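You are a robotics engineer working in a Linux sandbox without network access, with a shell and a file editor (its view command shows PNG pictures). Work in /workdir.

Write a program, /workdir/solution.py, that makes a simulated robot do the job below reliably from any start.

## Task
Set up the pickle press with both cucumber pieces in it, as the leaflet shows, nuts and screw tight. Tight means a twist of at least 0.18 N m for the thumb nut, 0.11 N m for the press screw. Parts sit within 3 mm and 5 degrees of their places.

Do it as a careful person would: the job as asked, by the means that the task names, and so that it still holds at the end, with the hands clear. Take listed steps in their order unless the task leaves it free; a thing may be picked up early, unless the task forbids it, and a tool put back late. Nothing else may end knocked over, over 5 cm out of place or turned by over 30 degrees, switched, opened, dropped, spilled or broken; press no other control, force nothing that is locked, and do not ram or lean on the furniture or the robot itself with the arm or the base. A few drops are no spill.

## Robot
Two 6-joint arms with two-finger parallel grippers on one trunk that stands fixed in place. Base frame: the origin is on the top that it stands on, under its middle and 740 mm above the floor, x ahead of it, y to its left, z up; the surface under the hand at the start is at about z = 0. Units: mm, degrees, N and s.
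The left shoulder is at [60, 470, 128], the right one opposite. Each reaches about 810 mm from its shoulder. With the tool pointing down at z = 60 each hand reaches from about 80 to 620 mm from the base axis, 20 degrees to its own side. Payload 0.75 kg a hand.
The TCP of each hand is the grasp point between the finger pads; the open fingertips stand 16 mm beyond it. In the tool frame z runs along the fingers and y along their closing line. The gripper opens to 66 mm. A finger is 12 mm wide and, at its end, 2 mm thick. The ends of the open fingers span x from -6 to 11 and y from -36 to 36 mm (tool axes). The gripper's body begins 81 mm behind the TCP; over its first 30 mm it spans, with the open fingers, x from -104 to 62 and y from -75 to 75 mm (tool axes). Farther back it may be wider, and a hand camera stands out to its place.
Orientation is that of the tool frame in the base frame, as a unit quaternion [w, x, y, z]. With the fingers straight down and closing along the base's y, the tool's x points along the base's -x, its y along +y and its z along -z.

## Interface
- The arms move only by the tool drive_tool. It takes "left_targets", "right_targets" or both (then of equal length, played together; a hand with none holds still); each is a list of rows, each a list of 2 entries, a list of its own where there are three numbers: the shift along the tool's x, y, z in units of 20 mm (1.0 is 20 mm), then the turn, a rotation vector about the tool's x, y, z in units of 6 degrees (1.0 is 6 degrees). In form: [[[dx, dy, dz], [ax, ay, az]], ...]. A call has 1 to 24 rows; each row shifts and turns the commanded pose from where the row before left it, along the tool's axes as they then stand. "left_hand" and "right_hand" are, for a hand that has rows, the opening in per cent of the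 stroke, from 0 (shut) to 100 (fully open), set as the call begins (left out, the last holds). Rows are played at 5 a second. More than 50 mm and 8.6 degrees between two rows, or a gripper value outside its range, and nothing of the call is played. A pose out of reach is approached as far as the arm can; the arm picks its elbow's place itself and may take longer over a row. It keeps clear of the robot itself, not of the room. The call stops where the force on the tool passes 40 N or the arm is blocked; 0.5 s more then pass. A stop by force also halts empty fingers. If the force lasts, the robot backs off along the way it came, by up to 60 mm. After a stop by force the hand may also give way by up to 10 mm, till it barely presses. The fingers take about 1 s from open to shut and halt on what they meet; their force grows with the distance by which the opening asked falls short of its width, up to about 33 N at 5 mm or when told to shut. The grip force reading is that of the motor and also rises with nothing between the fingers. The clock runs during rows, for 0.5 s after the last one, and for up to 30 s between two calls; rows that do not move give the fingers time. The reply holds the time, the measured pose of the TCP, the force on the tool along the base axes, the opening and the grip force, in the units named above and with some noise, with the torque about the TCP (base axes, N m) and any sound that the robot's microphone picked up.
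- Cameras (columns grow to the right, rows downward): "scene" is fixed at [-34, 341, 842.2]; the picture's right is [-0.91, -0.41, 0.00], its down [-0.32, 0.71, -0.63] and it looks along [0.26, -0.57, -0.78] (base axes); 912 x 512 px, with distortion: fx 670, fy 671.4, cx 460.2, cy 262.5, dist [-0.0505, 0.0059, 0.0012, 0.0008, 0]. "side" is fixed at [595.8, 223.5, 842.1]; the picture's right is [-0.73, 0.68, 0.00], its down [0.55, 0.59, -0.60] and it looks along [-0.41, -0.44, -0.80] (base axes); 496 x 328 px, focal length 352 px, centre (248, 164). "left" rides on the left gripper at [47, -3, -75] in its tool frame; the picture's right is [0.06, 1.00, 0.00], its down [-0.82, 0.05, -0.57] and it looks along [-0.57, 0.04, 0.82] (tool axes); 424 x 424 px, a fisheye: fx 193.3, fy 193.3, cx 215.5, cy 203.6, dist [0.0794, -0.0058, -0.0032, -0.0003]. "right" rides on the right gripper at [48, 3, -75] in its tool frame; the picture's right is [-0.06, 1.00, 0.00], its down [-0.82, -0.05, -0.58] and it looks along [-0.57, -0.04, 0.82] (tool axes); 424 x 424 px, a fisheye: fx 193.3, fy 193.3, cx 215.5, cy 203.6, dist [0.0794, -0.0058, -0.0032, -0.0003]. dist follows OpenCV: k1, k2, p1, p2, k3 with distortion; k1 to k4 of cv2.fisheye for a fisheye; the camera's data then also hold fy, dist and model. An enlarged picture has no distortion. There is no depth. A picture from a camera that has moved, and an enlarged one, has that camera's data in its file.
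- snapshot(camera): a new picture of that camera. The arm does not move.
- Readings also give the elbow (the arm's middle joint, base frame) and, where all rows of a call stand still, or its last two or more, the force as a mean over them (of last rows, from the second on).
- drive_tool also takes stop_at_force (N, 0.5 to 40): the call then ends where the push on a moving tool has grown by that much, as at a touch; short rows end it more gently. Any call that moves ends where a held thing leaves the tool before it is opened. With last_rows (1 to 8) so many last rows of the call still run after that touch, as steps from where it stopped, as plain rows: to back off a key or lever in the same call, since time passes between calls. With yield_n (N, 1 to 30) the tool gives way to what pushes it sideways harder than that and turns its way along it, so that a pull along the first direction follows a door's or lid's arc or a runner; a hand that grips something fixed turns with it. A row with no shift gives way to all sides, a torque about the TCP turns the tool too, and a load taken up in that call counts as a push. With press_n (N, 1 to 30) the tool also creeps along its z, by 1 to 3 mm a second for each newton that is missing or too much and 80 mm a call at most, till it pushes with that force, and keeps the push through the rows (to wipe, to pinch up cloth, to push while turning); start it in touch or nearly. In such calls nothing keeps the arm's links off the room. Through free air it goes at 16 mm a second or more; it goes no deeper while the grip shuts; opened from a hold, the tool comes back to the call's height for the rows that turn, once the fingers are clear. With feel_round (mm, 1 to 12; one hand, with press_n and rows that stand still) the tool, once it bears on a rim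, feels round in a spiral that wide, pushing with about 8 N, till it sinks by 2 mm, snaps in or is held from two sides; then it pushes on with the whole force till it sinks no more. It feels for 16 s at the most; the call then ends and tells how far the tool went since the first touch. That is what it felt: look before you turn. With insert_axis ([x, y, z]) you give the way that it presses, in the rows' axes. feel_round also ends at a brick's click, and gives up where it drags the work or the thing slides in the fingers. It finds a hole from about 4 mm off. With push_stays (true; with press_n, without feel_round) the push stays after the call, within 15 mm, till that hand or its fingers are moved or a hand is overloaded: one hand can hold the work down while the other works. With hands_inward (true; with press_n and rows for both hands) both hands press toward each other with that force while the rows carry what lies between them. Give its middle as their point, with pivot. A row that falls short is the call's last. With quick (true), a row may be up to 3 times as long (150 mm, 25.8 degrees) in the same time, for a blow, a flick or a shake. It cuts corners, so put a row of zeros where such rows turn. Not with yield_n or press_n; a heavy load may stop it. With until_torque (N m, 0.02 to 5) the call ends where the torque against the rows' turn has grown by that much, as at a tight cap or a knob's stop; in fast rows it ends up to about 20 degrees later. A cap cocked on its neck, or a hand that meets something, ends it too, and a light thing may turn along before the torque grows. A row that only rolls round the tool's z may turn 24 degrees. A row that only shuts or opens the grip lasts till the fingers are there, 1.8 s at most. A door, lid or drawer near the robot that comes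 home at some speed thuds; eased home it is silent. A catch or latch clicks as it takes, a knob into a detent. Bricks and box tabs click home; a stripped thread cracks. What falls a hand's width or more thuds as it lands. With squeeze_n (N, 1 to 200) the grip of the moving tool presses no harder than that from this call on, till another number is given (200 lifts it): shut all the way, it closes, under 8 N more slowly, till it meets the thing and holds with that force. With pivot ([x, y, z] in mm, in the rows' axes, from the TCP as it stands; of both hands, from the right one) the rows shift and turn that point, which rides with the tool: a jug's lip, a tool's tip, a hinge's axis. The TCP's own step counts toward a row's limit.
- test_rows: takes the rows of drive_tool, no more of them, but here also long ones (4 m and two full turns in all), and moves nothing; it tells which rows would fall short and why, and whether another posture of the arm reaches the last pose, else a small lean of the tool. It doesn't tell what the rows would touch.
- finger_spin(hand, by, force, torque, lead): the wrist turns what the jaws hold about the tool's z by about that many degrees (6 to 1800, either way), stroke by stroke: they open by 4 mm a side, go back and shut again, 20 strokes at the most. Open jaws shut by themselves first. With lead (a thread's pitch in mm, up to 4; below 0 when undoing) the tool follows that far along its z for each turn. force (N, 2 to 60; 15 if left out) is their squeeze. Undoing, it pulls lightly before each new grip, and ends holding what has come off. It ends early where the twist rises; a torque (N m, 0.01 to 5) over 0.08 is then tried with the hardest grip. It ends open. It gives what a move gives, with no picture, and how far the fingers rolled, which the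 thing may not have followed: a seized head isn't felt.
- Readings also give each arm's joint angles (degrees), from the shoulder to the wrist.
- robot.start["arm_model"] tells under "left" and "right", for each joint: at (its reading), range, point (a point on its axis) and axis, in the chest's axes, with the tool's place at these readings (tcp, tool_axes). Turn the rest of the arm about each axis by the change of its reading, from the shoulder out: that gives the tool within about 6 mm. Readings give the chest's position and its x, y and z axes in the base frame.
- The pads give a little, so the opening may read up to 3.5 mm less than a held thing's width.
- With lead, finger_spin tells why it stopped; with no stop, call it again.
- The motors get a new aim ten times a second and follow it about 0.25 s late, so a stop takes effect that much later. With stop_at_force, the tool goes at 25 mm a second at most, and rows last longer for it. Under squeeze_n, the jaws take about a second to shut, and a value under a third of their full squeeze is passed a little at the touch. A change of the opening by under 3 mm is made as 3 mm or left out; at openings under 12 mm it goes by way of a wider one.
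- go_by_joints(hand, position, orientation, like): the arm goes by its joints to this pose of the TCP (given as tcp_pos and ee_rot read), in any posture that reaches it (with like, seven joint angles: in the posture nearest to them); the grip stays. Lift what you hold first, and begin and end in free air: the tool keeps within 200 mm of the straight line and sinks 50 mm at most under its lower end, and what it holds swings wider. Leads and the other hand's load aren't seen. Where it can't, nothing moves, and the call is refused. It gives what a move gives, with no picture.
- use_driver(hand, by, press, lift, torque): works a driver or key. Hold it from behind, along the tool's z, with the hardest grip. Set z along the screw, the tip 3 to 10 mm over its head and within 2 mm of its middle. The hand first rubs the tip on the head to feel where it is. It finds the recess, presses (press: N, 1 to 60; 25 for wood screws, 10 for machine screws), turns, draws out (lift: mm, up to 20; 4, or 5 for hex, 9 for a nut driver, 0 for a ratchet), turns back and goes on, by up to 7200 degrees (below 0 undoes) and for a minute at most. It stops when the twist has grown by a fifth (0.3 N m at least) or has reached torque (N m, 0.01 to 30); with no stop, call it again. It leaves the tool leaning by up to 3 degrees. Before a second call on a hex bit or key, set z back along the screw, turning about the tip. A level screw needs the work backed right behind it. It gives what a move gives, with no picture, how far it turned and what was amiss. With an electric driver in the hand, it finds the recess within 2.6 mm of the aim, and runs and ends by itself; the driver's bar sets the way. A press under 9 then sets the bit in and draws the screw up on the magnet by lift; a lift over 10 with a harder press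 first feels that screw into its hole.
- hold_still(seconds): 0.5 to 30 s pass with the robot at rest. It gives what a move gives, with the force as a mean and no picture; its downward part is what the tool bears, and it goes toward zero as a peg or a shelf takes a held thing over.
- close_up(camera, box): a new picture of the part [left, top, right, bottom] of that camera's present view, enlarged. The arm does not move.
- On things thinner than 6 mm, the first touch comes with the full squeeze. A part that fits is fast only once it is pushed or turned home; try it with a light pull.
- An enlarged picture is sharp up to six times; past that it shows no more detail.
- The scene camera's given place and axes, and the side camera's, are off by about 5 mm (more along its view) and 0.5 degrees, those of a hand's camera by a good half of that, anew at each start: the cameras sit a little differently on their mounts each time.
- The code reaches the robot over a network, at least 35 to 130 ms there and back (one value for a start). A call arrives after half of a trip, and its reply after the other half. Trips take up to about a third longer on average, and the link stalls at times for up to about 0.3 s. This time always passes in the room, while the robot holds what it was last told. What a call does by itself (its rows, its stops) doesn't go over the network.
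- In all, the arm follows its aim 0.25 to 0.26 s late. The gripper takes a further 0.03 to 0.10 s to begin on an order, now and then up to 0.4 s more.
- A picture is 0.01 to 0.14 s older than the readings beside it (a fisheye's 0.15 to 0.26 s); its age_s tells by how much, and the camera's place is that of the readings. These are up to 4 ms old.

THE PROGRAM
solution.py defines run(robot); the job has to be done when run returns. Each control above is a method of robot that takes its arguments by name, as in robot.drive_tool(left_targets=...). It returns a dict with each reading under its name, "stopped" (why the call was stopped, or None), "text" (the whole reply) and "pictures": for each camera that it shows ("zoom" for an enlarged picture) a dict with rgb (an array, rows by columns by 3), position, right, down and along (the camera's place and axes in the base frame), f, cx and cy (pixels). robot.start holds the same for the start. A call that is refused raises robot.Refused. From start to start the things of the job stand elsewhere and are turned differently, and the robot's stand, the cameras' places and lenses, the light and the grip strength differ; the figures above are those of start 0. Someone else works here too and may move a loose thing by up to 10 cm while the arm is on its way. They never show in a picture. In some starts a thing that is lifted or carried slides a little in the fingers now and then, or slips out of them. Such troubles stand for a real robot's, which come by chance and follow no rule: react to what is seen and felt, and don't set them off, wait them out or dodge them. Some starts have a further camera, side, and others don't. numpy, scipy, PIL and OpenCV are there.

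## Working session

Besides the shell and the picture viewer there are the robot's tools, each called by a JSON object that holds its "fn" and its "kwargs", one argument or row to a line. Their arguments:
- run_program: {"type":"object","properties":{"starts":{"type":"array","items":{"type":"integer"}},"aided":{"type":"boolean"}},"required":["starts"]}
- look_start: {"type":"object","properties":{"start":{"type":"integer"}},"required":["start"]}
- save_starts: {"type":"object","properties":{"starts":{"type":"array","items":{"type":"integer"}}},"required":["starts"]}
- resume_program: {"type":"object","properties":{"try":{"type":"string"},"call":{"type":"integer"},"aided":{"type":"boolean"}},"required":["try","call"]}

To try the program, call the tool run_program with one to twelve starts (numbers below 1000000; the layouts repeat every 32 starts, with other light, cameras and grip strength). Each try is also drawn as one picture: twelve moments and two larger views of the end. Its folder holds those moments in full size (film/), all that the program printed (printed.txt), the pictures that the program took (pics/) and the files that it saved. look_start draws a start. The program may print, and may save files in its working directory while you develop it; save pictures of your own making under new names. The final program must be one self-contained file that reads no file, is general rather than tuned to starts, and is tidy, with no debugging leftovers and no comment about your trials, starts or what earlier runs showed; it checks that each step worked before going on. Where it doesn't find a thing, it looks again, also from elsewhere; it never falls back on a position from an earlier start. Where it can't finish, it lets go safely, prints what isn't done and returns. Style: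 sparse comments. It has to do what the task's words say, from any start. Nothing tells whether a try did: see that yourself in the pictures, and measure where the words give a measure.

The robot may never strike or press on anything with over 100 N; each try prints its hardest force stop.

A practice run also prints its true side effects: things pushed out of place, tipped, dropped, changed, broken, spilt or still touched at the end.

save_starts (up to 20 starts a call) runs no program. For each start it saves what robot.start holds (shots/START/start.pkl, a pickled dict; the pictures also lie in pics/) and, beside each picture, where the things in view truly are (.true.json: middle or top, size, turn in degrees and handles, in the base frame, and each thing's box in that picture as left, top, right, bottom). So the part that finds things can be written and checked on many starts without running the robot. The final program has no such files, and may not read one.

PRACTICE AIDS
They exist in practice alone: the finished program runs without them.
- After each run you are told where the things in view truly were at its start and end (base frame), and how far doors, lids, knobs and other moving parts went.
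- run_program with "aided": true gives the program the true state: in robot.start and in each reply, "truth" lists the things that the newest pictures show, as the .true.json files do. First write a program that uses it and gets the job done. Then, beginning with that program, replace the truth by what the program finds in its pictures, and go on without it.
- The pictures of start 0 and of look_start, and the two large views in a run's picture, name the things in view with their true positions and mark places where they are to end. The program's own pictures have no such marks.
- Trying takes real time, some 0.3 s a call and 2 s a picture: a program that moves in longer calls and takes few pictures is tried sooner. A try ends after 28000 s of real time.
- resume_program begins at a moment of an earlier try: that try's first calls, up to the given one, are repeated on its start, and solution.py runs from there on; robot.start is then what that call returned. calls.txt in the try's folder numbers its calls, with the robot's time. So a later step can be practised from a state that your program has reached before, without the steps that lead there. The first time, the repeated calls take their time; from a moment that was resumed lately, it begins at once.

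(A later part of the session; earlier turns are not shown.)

```bash
cd /workdir; sed -n 60,263p src/10_geom.py; cat src/40_find.py src/70_plan.py
```

```text
    """T moved by twist[:3] and turned about its own origin by twist[3:], both in base axes."""
    return pose(T[:3, 3] + twist[:3], (turn(*twist[3:]) @ T)[:3, :3])


def between(A, B):
    """The twist that nudges A onto B."""
    return np.r_[B[:3, 3] - A[:3, 3], rotvec(B[:3, :3] @ A[:3, :3].T)]


def blend(A, B, share):
    return nudge(A, between(A, B) * share)


def angle(a, b):
    return np.degrees(np.arctan2(norm(np.cross(a, b)), np.dot(a, b)))


def heading(v):
    return np.degrees(np.arctan2(v[1], v[0]))


def tilt(T):
    return angle(T[:3, 2], (0, 0, 1))


def flat(x, y, z, yaw):
    return shift(x, y, z) @ turn(z=yaw)


def apart(A, B):
    return norm(A[:2, 3] - B[:2, 3])


def halves(T):
    return [T, T @ turn(z=180)]


def nearest(poses, T):
    return min(poses, key=lambda P: norm(between(P, T)))


def around(p, reach):
    return p[0] - reach, p[0] + reach, p[1] - reach, p[1] + reach


DOWN = turn(y=180)

# ---------------------------------------------------------------- arm kinematics

UPPER, CRANK, FORE, HAND = 300.0, 60.0, 300.0, 199.7
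Q_LOW = vec(-170, -100, 25, -120, 10, -168)
Q_HIGH = vec(170, 67, 172, 120, 122, 168)


def chain(shoulder, q):
    """Tool pose, and the axis of each joint with a point on it."""
    A = pose(shoulder) @ turn(z=q[0])
    E = A @ turn(y=q[1]) @ shift(CRANK, 0, UPPER) @ turn(y=q[2])
    W = E @ shift(z=FORE) @ turn(z=q[3]) @ turn(y=q[4])
    T = W @ turn(z=q[5]) @ shift(z=HAND)
    axes = np.array([A[:3, 2], A[:3, 1], A[:3, 1], E[:3, 2], W[:3, 1], W[:3, 2]])
    points = np.array([shoulder, shoulder, E[:3, 3], W[:3, 3], W[:3, 3], W[:3, 3]])
    return T, axes, points


def twists(shoulder, q):
    """The tool's twist for a degree of each joint."""
    T, axes, points = chain(shoulder, q)
    return np.hstack([np.radians(np.cross(axes, T[:3, 3] - points)), axes]).T


def joints(shoulder, T):
    """Joint angles for a tool pose, elbow up; out of reach the elbow comes out straight."""
    w = T[:3, 3] - HAND * T[:3, 2] - shoulder
    r, upper, crank = norm(w[:2]), np.hypot(UPPER, CRANK), np.arctan2(CRANK, UPPER)
    bend = np.arccos(np.clip((w @ w - upper ** 2 - FORE ** 2) / (2 * upper * FORE), -1, 1))
    lean = np.arctan2(r, w[2]) - np.arctan2(FORE * np.sin(bend), upper + FORE * np.cos(bend))
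    q = np.degrees([np.arctan2(w[1], w[0]), lean - crank, bend + crank])
    M = (turn(z=q[0]) @ turn(y=q[1] + q[2]))[:3, :3].T @ T[:3, :3]
    wrist = np.arctan2(M[1, 2], M[0, 2]), np.arccos(np.clip(M[2, 2], -1, 1)), np.arctan2(M[2, 1], -M[2, 0])
    return np.r_[q, np.degrees(wrist)]


class Rig:
    """How an arm and its camera truly lie: joint offsets (6), sag (2) and camera mount (6)."""

    SIGMA = vec(1.5, 1.0, 1.5, 4.0, 2.5, 3.0, 0.8, 0.8, 3.0, 3.0, 3.0, 0.5, 0.5, 0.5)

    def __init__(self, shoulder, mount):
        self.shoulder, self.mount = shoulder, mount
        self.x, self.mean, self.sigma = np.zeros(14), np.zeros(14), self.SIGMA.copy()

    def levers(self, q):
        _, _, points = chain(self.shoulder, q)
        return norm(points[3, :2] - points[1, :2]) / 400 - 1, norm(points[3, :2] - points[2, :2]) / 300 - 1

    def offsets(self, q):
        d = self.x[:6].copy()
        d[1:3] += self.x[6:8] * self.levers(q)
        return d

    def tool(self, q):
        return chain(self.shoulder, q + self.offsets(q))[0]

    def solve(self, T):
        q = joints(self.shoulder, T)
        return q - self.offsets(q)

    def eye(self):
        """The camera in the tool frame; its mount error turns about the TCP."""
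        return pose(self.x[8:11]) @ turn(*self.x[11:]) @ self.mount

    def jacobian(self, q):
        """The camera's twist for each of the 14 figures."""
        T, axes, points = chain(self.shoulder, q + self.offsets(q))
        c, R = (T @ self.eye())[:3, 3], T[:3, :3].T
        J = np.hstack([np.radians(np.cross(axes, c - points)), axes])
        sag = J[1:3] * vec(*self.levers(q))[:, None]
        return np.vstack([J, sag, np.hstack([R, 0 * R]), np.hstack([np.radians(np.cross(R, c - T[:3, 3])), R])]).T


# ---------------------------------------------------------------- cameras

def camera_pose(picture):
    u, _, vt = np.linalg.svd(np.stack([picture["right"], picture["down"], picture["along"]], 1))
    return pose(picture["position"], u @ vt)


def sample(image, uv):
    grid = uv.reshape(len(uv), -1, 2).astype(np.float32)
    out = cv2.remap(image, grid[..., 0], grid[..., 1], cv2.INTER_LINEAR, borderMode=cv2.BORDER_REPLICATE)
    return out.reshape(uv.shape[:-1] + image.shape[2:])


class View:
    """One picture of a hand's camera and where it was taken from."""

    def __init__(self, picture, rig, q, width, gain=None):
        self.f = vec(picture["f"], picture.get("fy", picture["f"]))
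        self.c = vec(picture["cx"], picture["cy"]) - 0.5
        self.model, self.k = picture.get("model"), picture.get("dist")
        self.rig, self.q, self.width = rig, q, width
        self.slack, self.colours = np.zeros(6), None
        rgb = np.asarray(picture["rgb"], np.float32)
        self.gain = self._white(rgb) if gain is None else gain
        self.rgb = rgb * self.gain
        self.size = vec(rgb.shape[1], rgb.shape[0])
        self.place()
        self.mask = self.hand_mask(self.tool, width)

    @staticmethod
    def _white(rgb):
        px = rgb[::3, ::3].reshape(-1, 3)
        top = px.max(1)
        grey = px[(top > 70) & (top < 235) & (np.ptp(px, axis=1) < 0.22 * top)]
        if len(grey) < 200:
            return np.ones(3, np.float32)
        return np.median(grey.mean(1, keepdims=True) / grey, axis=0).astype(np.float32)

    def place(self):
        self.T = nudge(self.rig.tool(self.q) @ self.rig.eye(), self.slack)
        self.origin, self.tool = self.T[:3, 3], self.T @ inv(self.rig.eye())

    def project(self, P):
        x, y, z = np.moveaxis((np.asarray(P, float) - self.origin) @ self.T[:3, :3], -1, 0)
        k = self.k
        if self.model == "fisheye":
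            r = np.hypot(x, y) + 1e-9
            t = np.arctan2(r, z)
            s = np.minimum(t * t, 2.0)
            g = t * (1 + s * (k[0] + s * (k[1] + s * (k[2] + s * k[3])))) / r
            u, v = x * g, y * g
        else:
            z = np.maximum(z, 1e-3)
            u, v = x / z, y / z
            if k is not None:
                s = np.minimum(u * u + v * v, 2.0)
                g = 1 + s * (k[0] + s * (k[1] + s * k[4]))
                u, v = (u * g + 2 * k[2] * u * v + k[3] * (s + 2 * u * u),
                        v * g + 2 * k[3] * u * v + k[2] * (s + 2 * v * v))
        return np.stack([u, v], -1) * self.f + self.c

    def inside(self, uv, margin=2):
        ok = ((uv > margin) & (uv < self.size - 1 - margin)).all(-1)
        if self.model == "fisheye":
            ok &= norm(uv - self.c, axis=-1) < 1.19 * self.f[0] - margin
        return ok

    def lay_onto(self, thing, seen):
        """Moves the camera so that what it shows at the pose seen comes to lie on the thing."""
        self.slack = between(self.T, thing.T @ inv(seen) @ self.T)
        self.place()

    def hand_mask(self, tool, width):
        """True where a hand's fingers or their rail fill the picture."""
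        mask = np.zeros(self.rgb.shape[:2], np.uint8)
        for piece in gripper_pieces(width):
            uv = np.clip(self.project(apply(tool, piece)), -2e4, 2e4)
            cv2.fillConvexPoly(mask, cv2.convexHull(np.round(uv).astype(np.int32)), 1)
        size = 2 * int(max(3, self.f[0] / 100)) + 1
        return cv2.dilate(mask, np.ones((size, size), np.uint8))

    def shows(self, uv):
        return self.inside(uv) & (sample(self.mask, uv) == 0)


# ---------------------------------------------------------------- finding things

TABLE = (-60, 620, -620, 440)

# colour, height at which it shows, length, width, corner radius, turn after which it looks the same
PATTERNS = {
    "frame": ("wood", 16, 226, 132, 2, 180), "yoke": ("wood", 12, 216, 36, 1, 180), "lid": ("wood", 6, 118, 74, 8, 180),
    "stand": ("wood", 15, 51, 51, 1, 90), "board": ("straw", 6, 100, 112, 1, 180), "nut": ("brass", 11, 28, 28, 14, 0),
    "cucumber": ("green", 15, 98, 30, 4, 180), "screw": ("red", 21, 25, 41, 5, 180), "cartridge": ("blue", 75, 54, 54, 27, 0),
    "dish": ("bead", DISH_H - 1.5, DISH_L - 3, DISH_W - 3, 8.5, 180),
}


def colour_maps(view):
    """How much each pixel looks like each material, and which pixels show the table's things at all."""
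    if view.colours is None:
        hue, sat, val = cv2.split(cv2.cvtColor(view.rgb / 255, cv2.COLOR_RGB2HSV))
        hue = (hue + 60) % 360 - 60

        def over(v, level, soft):
            return np.clip((v - level) / soft + 0.5, 0, 1)

        def shade(low, high, saturation):
            return over(hue, low, 4) * over(-hue, -high, 4) * over(sat, saturation, 0.1) * over(val, 0.2, 0.1)

        size = 2 * int(max(2, view.f[0] / 80)) + 1
        red, blue = view.rgb[..., 0], view.rgb[..., 2]
        dark, cool = (cv2.morphologyEx(v, cv2.MORPH_BLACKHAT, np.ones((size, size))) for v in (red, red - blue))
        bead = over(dark, 12, 12) * over(cool, 5, 6) * over(blue - red, -10, 10)
        maps = dict(
            wood=shade(16, 40, 0.2), brass=shade(39, 60, 0.55), green=shade(72, 140, 0.22), red=shade(-18, 12, 0.35),
            straw=shade(41, 64, 0.22), blue=shade(190, 220, 0.42), bead=cv2.dilate(bead, np.ones((2, 2))),
            clear=(view.mask == 0) & ((val > 0.24) | (sat > 0.35)))
        view.colours = {name: np.uint8(share * 255) for name, share in maps.items()}
    return view.colours


def plan_view(views, colour, cells):
    """The share of a colour at these points, over all the views, and where any view sees them."""
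    total = weight = np.zeros(cells.shape[:2], np.float32)
    for view in views:
        uv, maps, ray = view.project(cells), colour_maps(view), view.origin - cells
        steep = np.clip(unit(ray)[..., 2] - 0.45, 0, 1)
        w = view.inside(uv) * (sample(maps["clear"], uv) / 255) * steep * view.f[0] / norm(ray, axis=-1)
        total, weight = total + w * sample(maps[colour], uv) / 255, weight + w
    return np.float32(total / (weight + 1e-6)), np.float32(weight > 0.01)


def candidates(kind, views, others, area, floor, count):
    """The likeliest places of a thing that lies on this floor: (score, x, y, yaw)."""
    colour, height, length, width, r, period = PATTERNS[kind]
    cell = 2.5 if kind == "dish" else np.clip(length / 30, 2.5, 5)
    x, y = np.meshgrid(np.arange(area[0], area[1], cell), np.arange(area[2], area[3], cell), indexing="ij")
    cells = np.dstack([x, y, np.full_like(x, floor + height)])
    share, seen = plan_view(views, colour, cells)
    for other in others:
        if other.kind in PATTERNS and other.kind != "dish" and floor < 1 and other.p[2] < 30:
            level = cells * (1, 1, 0) + (0, 0, other.p[2] + (other.kind not in ("cucumber", "screw")))
            if other.kind != "board" or kind == "nut":
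                seen *= other.distance(level) > 1
    half = int((np.hypot(length, width) / 2 + 14) / cell)
    grid = np.dstack([*np.mgrid[-half:half + 1, -half:half + 1] * cell, np.zeros((2 * half + 1,) * 2)])
    best, turned = np.full_like(share, -1), np.zeros_like(share)
    for yaw in np.arange(0, period or 1, 5 if length > 100 else 9):
        d = prism_distance(apply(turn(z=-yaw), grid), (length, width, r, -999, 999, 0, 0))
        inner, outer = (np.abs(d) < 2.2, np.abs(np.abs(d) - 9) < 3) if kind == "dish" else (d < -1, np.abs(d - 8) < 4)
        (a, na), (b, nb) = ([cv2.filter2D(m, -1, np.float32(k / k.sum()), borderType=cv2.BORDER_CONSTANT)
                             for m in (share * seen, seen)] for k in (inner, outer))
        score = a / np.maximum(na, 0.7) - b / np.maximum(nb, 0.3)
        turned[score > best] = yaw
        best = np.maximum(best, score)
    out = []
    while len(out) < count and best.max() > 0.15:
        i = np.unravel_index(best.argmax(), best.shape)
        out.append((best[i], x[i], y[i], turned[i]))
        best[np.hypot(x - x[i], y - y[i]) < max(0.7 * min(length, width), 0.3 * length)] = -1
    return out


def lying(kind, x, y, floor, yaw, fallen):
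    """The ways in which a thing may lie whose colour shows at this place."""
    if kind == "nut" and fallen:
        ways = [(flat(x, y, floor, yaw), RESTING)] + [
            (flat(x, y, floor + 13, way) @ turn(y=90) @ shift(z=-9), RESTING) for way in range(0, 360, 30)]
    elif kind == "cucumber":
        ways = [(flat(x, y, floor + CUCUMBER_R + 1, yaw) @ turn(y=90), vec(30, 30, 3, 4, 4, 20))]
    elif kind == "screw":
        ways = [(flat(x, y, floor + 21, yaw + flip) @ turn(y=-lean), vec(30, 30, 1, 1.5, 1.5, 20))
                for flip in (0, 180) for lean in (90, 68)] + [(shift(x, y, floor + KNOB_HALF) @ turn(x=180), RESTING)]
    else:
        ways = [(flat(x, y, floor, yaw), RESTING)]
    return [Thing(kind, T, sigma) for T, sigma in ways]


def best_views(views, thing, count):
    def worth(view):
        uv = view.project(thing.p + np.mgrid[-1:2, -1:2, 0:1].reshape(3, -1).T * min(PATTERNS[thing.kind][2:4]) / 2)
        return view.shows(uv).mean() * view.f[0] / norm(view.origin - thing.p) * unit(view.origin - thing.p)[2]
    return sorted(views, key=worth, reverse=True)[:count]


def find(kind, views, others=(), area=TABLE, floor=0.0, count=4, fallen=False):
    """Things of this kind whose outlines fit the views, the most convincing first."""
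    found = []
    for score, x, y, yaw in candidates(kind, views, others, area, floor, count):
        ways = lying(kind, x, y, floor, yaw, fallen)
        for thing in ways:
            fit(best_views(views, thing, 4), [thing], (8, 4, 2), others)
            if kind == "nut" and thing.support > 0.75:
                break
        thing = max(ways, key=lambda t: t.support)
        thing.score = score
        if thing.support > 0.35 and thing.seen >= 12 and norm(thing.p[:2] - (x, y)) < 20:
            found.append(thing)
    return sorted(found, key=lambda t: -t.score * t.support)


def right_way(view, nut):
    """The pose of a nut that lies flat, turned over if need be: only its underside shows the round hub."""
    middle = apply(nut.T, (0, 0, NUT_H / 2))
    if 45 < tilt(nut.T) < 135 or unit(view.origin - middle)[2] < 0.75:
        return nut.T
    r, a = np.mgrid[6.3:10.5:0.3, 0:2 * np.pi:0.036]
    face = sample(view.rgb, view.project(middle + np.dstack([r * np.cos(a), r * np.sin(a), 0 * r + NUT_H / 2])))
    hub = np.abs(np.diff(face, axis=0)).mean() > 1.35 * np.abs(np.diff(face, axis=1)).mean()
    return nut.T if hub == (tilt(nut.T) > 90) else nut.T @ shift(z=NUT_H) @ turn(x=180)


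# ---------------------------------------------------------------- choosing grips

HOVER = 50.0
COMFORT = {"cucumber": 3, "screw": 25}  # the room that the hand likes to have round it at the part's goal
LEANS = ((0, 0), (16, 4), (-16, 4), (28, 8), (-28, 8))
TIPPING = ((40, -50, 0), (-50, 40, 12), (0, 0, 25), (20, 20, 30), (-20, -20, 30))  # first lean, last lean, cost

# G is the tool's pose in the part's frame; a grip that is not final serves only to move the part elsewhere.
Grip = namedtuple("Grip", "G opening width cost final")
Move = namedtuple("Move", "cost arm grip goal final")
NO_MOVE = Move(np.inf, None, None, None, False)


def pinch(x, y, z, yaw, lean):
    """The tool from above with its fingertips at this place, leaning about the closing line."""
    return flat(x, y, z + 0.09 * abs(lean), yaw) @ DOWN @ shift(z=-4) @ turn(y=lean) @ shift(z=-12)


def unrolled(thing):
    """The pose of a cucumber or screw with its y axis level; a screw may also stand on its knob."""
    axis = thing.T[:3, 2]
    if thing.kind == "cucumber":
        return flat(*thing.p, heading(axis)) @ turn(y=tilt(thing.T))
    if thing.kind == "screw" and axis[2] < -0.8:
        return flat(*thing.p, heading(thing.p - (60, np.copysign(470, thing.p[1]), 0))) @ turn(x=180)
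    if thing.kind == "screw":
        return flat(*thing.p, heading(-axis)) @ turn(y=-tilt(thing.T))
    return thing.T


def screw_grips():
    """The screw can be stood up only with the hand leaning over its knob and the camera on the side of its shaft."""
    grips = []
    for flip, roll in itertools.product((0, 180), (0, 20, -20)):
        def at(z, lean, back):
            return shift(z=z) @ turn(z=roll) @ turn(y=90 - lean) @ turn(z=flip) @ DOWN @ shift(-3, 0, -back)

        for (lean, cost), opening in itertools.product(LEANS, (52,) if roll else (60, 51)):
            final = flip == 180 and lean > 20
            cost = cost * (not final) + (60 - opening) / 3 + abs(roll) / 3
            grips.append(Grip(at(0, lean, 9 if roll else 3), opening, 42, cost, final))
        grips += [Grip(at(-28, lean, 6), 26, 12, 4 + abs(roll) / 5 - lean / 4, False) for lean in (0, -20, -45)]
    return grips


def grips_of(thing):
    kind, rounds, grips = thing.kind, range(0, 360, 20), []
    if kind == "screw":
        return screw_grips()
    for lean, cost in LEANS + ((4, 2), (-4, 2)) * (kind == "nut"):
        if kind == "dish":
            walls = [(x, s * (DISH_W - DISH_WALL) / 2, 0, abs(x) / 10) for s in (-1, 1) for x in (-20, 0, 20)]
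            walls += [(s * (DISH_L - DISH_WALL) / 2, 0, 90, 12) for s in (-1, 1)]
            grips += [Grip(pinch(x, y, DISH_H - 24, yaw + flip, lean), 26, DISH_WALL, cost + more, True)
                      for x, y, yaw, more in walls for flip in (0, 180)]
        elif kind == "cucumber":
            grips += [Grip(turn(y=-90) @ turn(x=roll) @ pinch(x, 0, -7, flip, lean), opening, 30,
                           cost + abs(x) / 6 + abs(roll) / 5 + (48 - opening) / 3, True)
                      for x in (0, -25, 25) for flip in (0, 180) for roll, opening in ((0, 48), (0, 38), (15, 40), (-15, 40))]
        elif kind == "yoke":
            grips += [Grip(turn(z=flip) @ pinch(x, 0, 3, 0, lean), 52, 34, cost + abs(x - 20) / 8, True)
                      for x in (-45, -20, 0, 20, 45) for flip in (0, 180)]
        else:
            grips += [Grip(pinch(0, 0, 12 if kind == "lid" else 5, yaw, lean) @ shift(-2), 46, 28, cost,
                           kind == "lid" or abs(lean) < 5) for yaw in rounds]
    return grips


def awkwardness(arm, T, opening, skip, comfort=12.0):
    """What speaks against a pose of the hand; infinite if it cannot be taken."""
    if not arm.reaches(T) or not arm.reaches(shift(z=6) @ T):
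        return np.inf
    q = arm.rig.solve(T)
    balls = arm.balls(q, hand_balls(opening))
    body = balls[balls[:, 3] > 0]
    if tilt(T) < 160:
        balls = np.vstack([balls, body - np.r_[HOVER * T[:3, 2], 0]])
    gaps = arm.room.gaps(balls, skip)
    tight = min(gaps[:-1].min(), (body[:, 2] - body[:, 3]).min() - 6)
    if tight < 0.5:
        return np.inf
    limits = np.minimum(q - Q_LOW, Q_HIGH - q)
    return (18 * max(0, 1 - tight / comfort) ** 2 + max(0, 15 - gaps[-1]) / 4 + np.maximum(0, 12 - limits).sum() / 3
            + max(0, 15 - arm.elbow_room(q)) / 4 + abs(q[5]) / 90 + 10 * sum(norm(between(T, F)) < 14 for F in arm.failures))


def free_spots(room, thing):
    """Places on the table where the thing has room, the best first."""
    skin, spots = thing.skin(), []
    base = {"cucumber": shift(z=CUCUMBER_R) @ turn(y=90), "screw": shift(z=21) @ turn(y=-90)}.get(thing.kind, pose())
    turned = [turn(z=yaw) @ base for yaw in ((0,) if thing.kind == "nut" else range(0, 360, 30))]
    balls = np.array([np.column_stack([apply(T, skin), np.zeros(len(skin))]) for T in turned])
    for x, y in itertools.product(range(130, 450, 25), range(-400, 260, 25)):
        for T, gap in zip(turned, room.gaps(balls + (x, y, 0, 0), [thing]).min(0)):
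            if gap > 9:
                spots.append((max(0, 40 - gap) / 3 + norm(thing.p[:2] - (x, y)) / 150, shift(x, y) @ T))
    return sorted(spots, key=lambda s: s[0])


def tipping(arms, room, nut):
    """A quarter turn of an overturned nut toward upright, or a move to where there is room for that."""
    flipped, spots, moves = tilt(nut.T) > 135, free_spots(room, nut), []
    middle = apply(nut.T, (0, 0, 6 if flipped else 10))
    yaws = range(0, 360, 20) if flipped else heading(nut.T[:3, 2]) + vec(0, 180)

    def hand(x, y, z, yaw, lean):
        return flat(x, y, z, yaw) @ DOWN @ turn(y=lean) @ shift(-3.5, 0, -12)

    for arm in arms:
        near = [(cost, *T[:2, 3]) for cost, T in spots if 250 < norm(T[:2, 3] - arm.shoulder[:2]) < 580][:20]
        ends = [(cost + sum(awkwardness(arm, hand(x, y, 10, way, lean), 46, [nut], 30) for lean in TIPPING[0][:2]), x, y, way)
                for cost, x, y in near for way in range(0, 360, 30)]
        for (cost, x, y, way), yaw, (first, last, more) in itertools.product(sorted(ends)[:1], yaws, TIPPING):
            G = inv(nut.T) @ hand(*middle, yaw, first)
            goal = hand(x, y, 0, way, last) @ inv(G)
            if tilt(goal) < tilt(nut.T) + 45:
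                goal = shift(z=-apply(goal, nut.skin())[:, 2].min()) @ goal
                start = more + awkwardness(arm, nut.T @ G, 46, [nut], 30)
                moves.append(Move(start + cost, arm, Grip(G, 46, 28, 0, False), goal, False))
    return min(moves, key=lambda m: m.cost, default=NO_MOVE)


def plan(arms, room, thing, goals):
    """The next move of a part: straight to one of its goals, or to a spot from where that can be done."""
    if thing.kind == "nut" and tilt(thing.T) > 45:
        return tipping(arms, room, thing)
    thing.T = unrolled(thing)
    skip, comfort = room.all(thing.kind) if thing.kind == "cucumber" else [thing], COMFORT.get(thing.kind, 12)
    starts, ends, moves = [], [], []
    for arm, grip in itertools.product(arms, grips_of(thing)):
        start = grip.cost + awkwardness(arm, thing.T @ grip.G, grip.opening, [thing])
        costs = [awkwardness(arm, goal @ grip.G, grip.width + 4, skip, comfort) for goal in goals if grip.final] or [np.inf]
        starts.append((start, arm, grip))
        ends.append((min(costs) + grip.cost, arm, grip))
        moves.append(Move(start + min(costs), arm, grip, goals[np.argmin(costs)], True))
    best = min(moves, key=lambda m: m.cost)
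    starts, ends = (sorted((o for o in options if o[0] < np.inf), key=lambda o: o[0])[:40] for options in (starts, ends))

    def cheapest(options, spot):
        found = np.inf, None, None
        for cost, arm, grip in options:
            if cost < found[0] and norm(spot[:2, 3] - arm.shoulder[:2]) < 680:
                found = min(found, (cost + awkwardness(arm, spot @ grip.G, grip.opening, [thing]), arm, grip),
                            key=lambda o: o[0])
        return found

    if starts and ends and best.cost > 18 + ends[0][0]:
        tried = 0
        for cost, spot in free_spots(room, thing):
            if tried > 40 or 14 + cost + starts[0][0] + ends[0][0] > best.cost:
                break
            second = cheapest(ends, spot)[0]
            first, arm, grip = cheapest(starts, spot) if second < np.inf else (np.inf, None, None)
            tried += first < np.inf
            best = min(best, Move(14 + cost + first + second, arm, grip, spot, False), key=lambda m: m.cost)
    return best


def dragging(arms, room, thing):
    """An arm, its pose with the fingertips on top of a part that is hemmed in, and the shift that frees the part most."""
    skin = apply(thing.T, thing.skin())
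    balls, top = np.column_stack([skin, np.zeros(len(skin))]), skin[:, 2].max()

    def freedom(way):
        gaps = room.gaps(balls + np.outer((0, 0.15, 0.4, 0.7, 1), np.r_[way, 0])[:, None], [thing]).min(0)
        return min(gaps[-1], 30) + 5 * min(0, gaps.min() - gaps[0])

    way = max((apply(turn(z=a), (length, 0, 0)) for length in (25, 45) for a in range(0, 360, 15)), key=freedom)
    poses = [flat(*thing.p[:2], top, yaw) @ DOWN @ shift(-4, 0, -16) for yaw in range(0, 360, 15)]
    cost, arm, T = min(((awkwardness(arm, T, 20, [thing]) + awkwardness(arm, pose(way) @ T, 20, [thing]), arm, T)
                        for arm in arms for T in poses), key=lambda o: o[0])
    if cost == np.inf:
        raise Failed(f"no hand can get at the {thing.kind}")
    return arm, inv(thing.T) @ T, pose(way)
```

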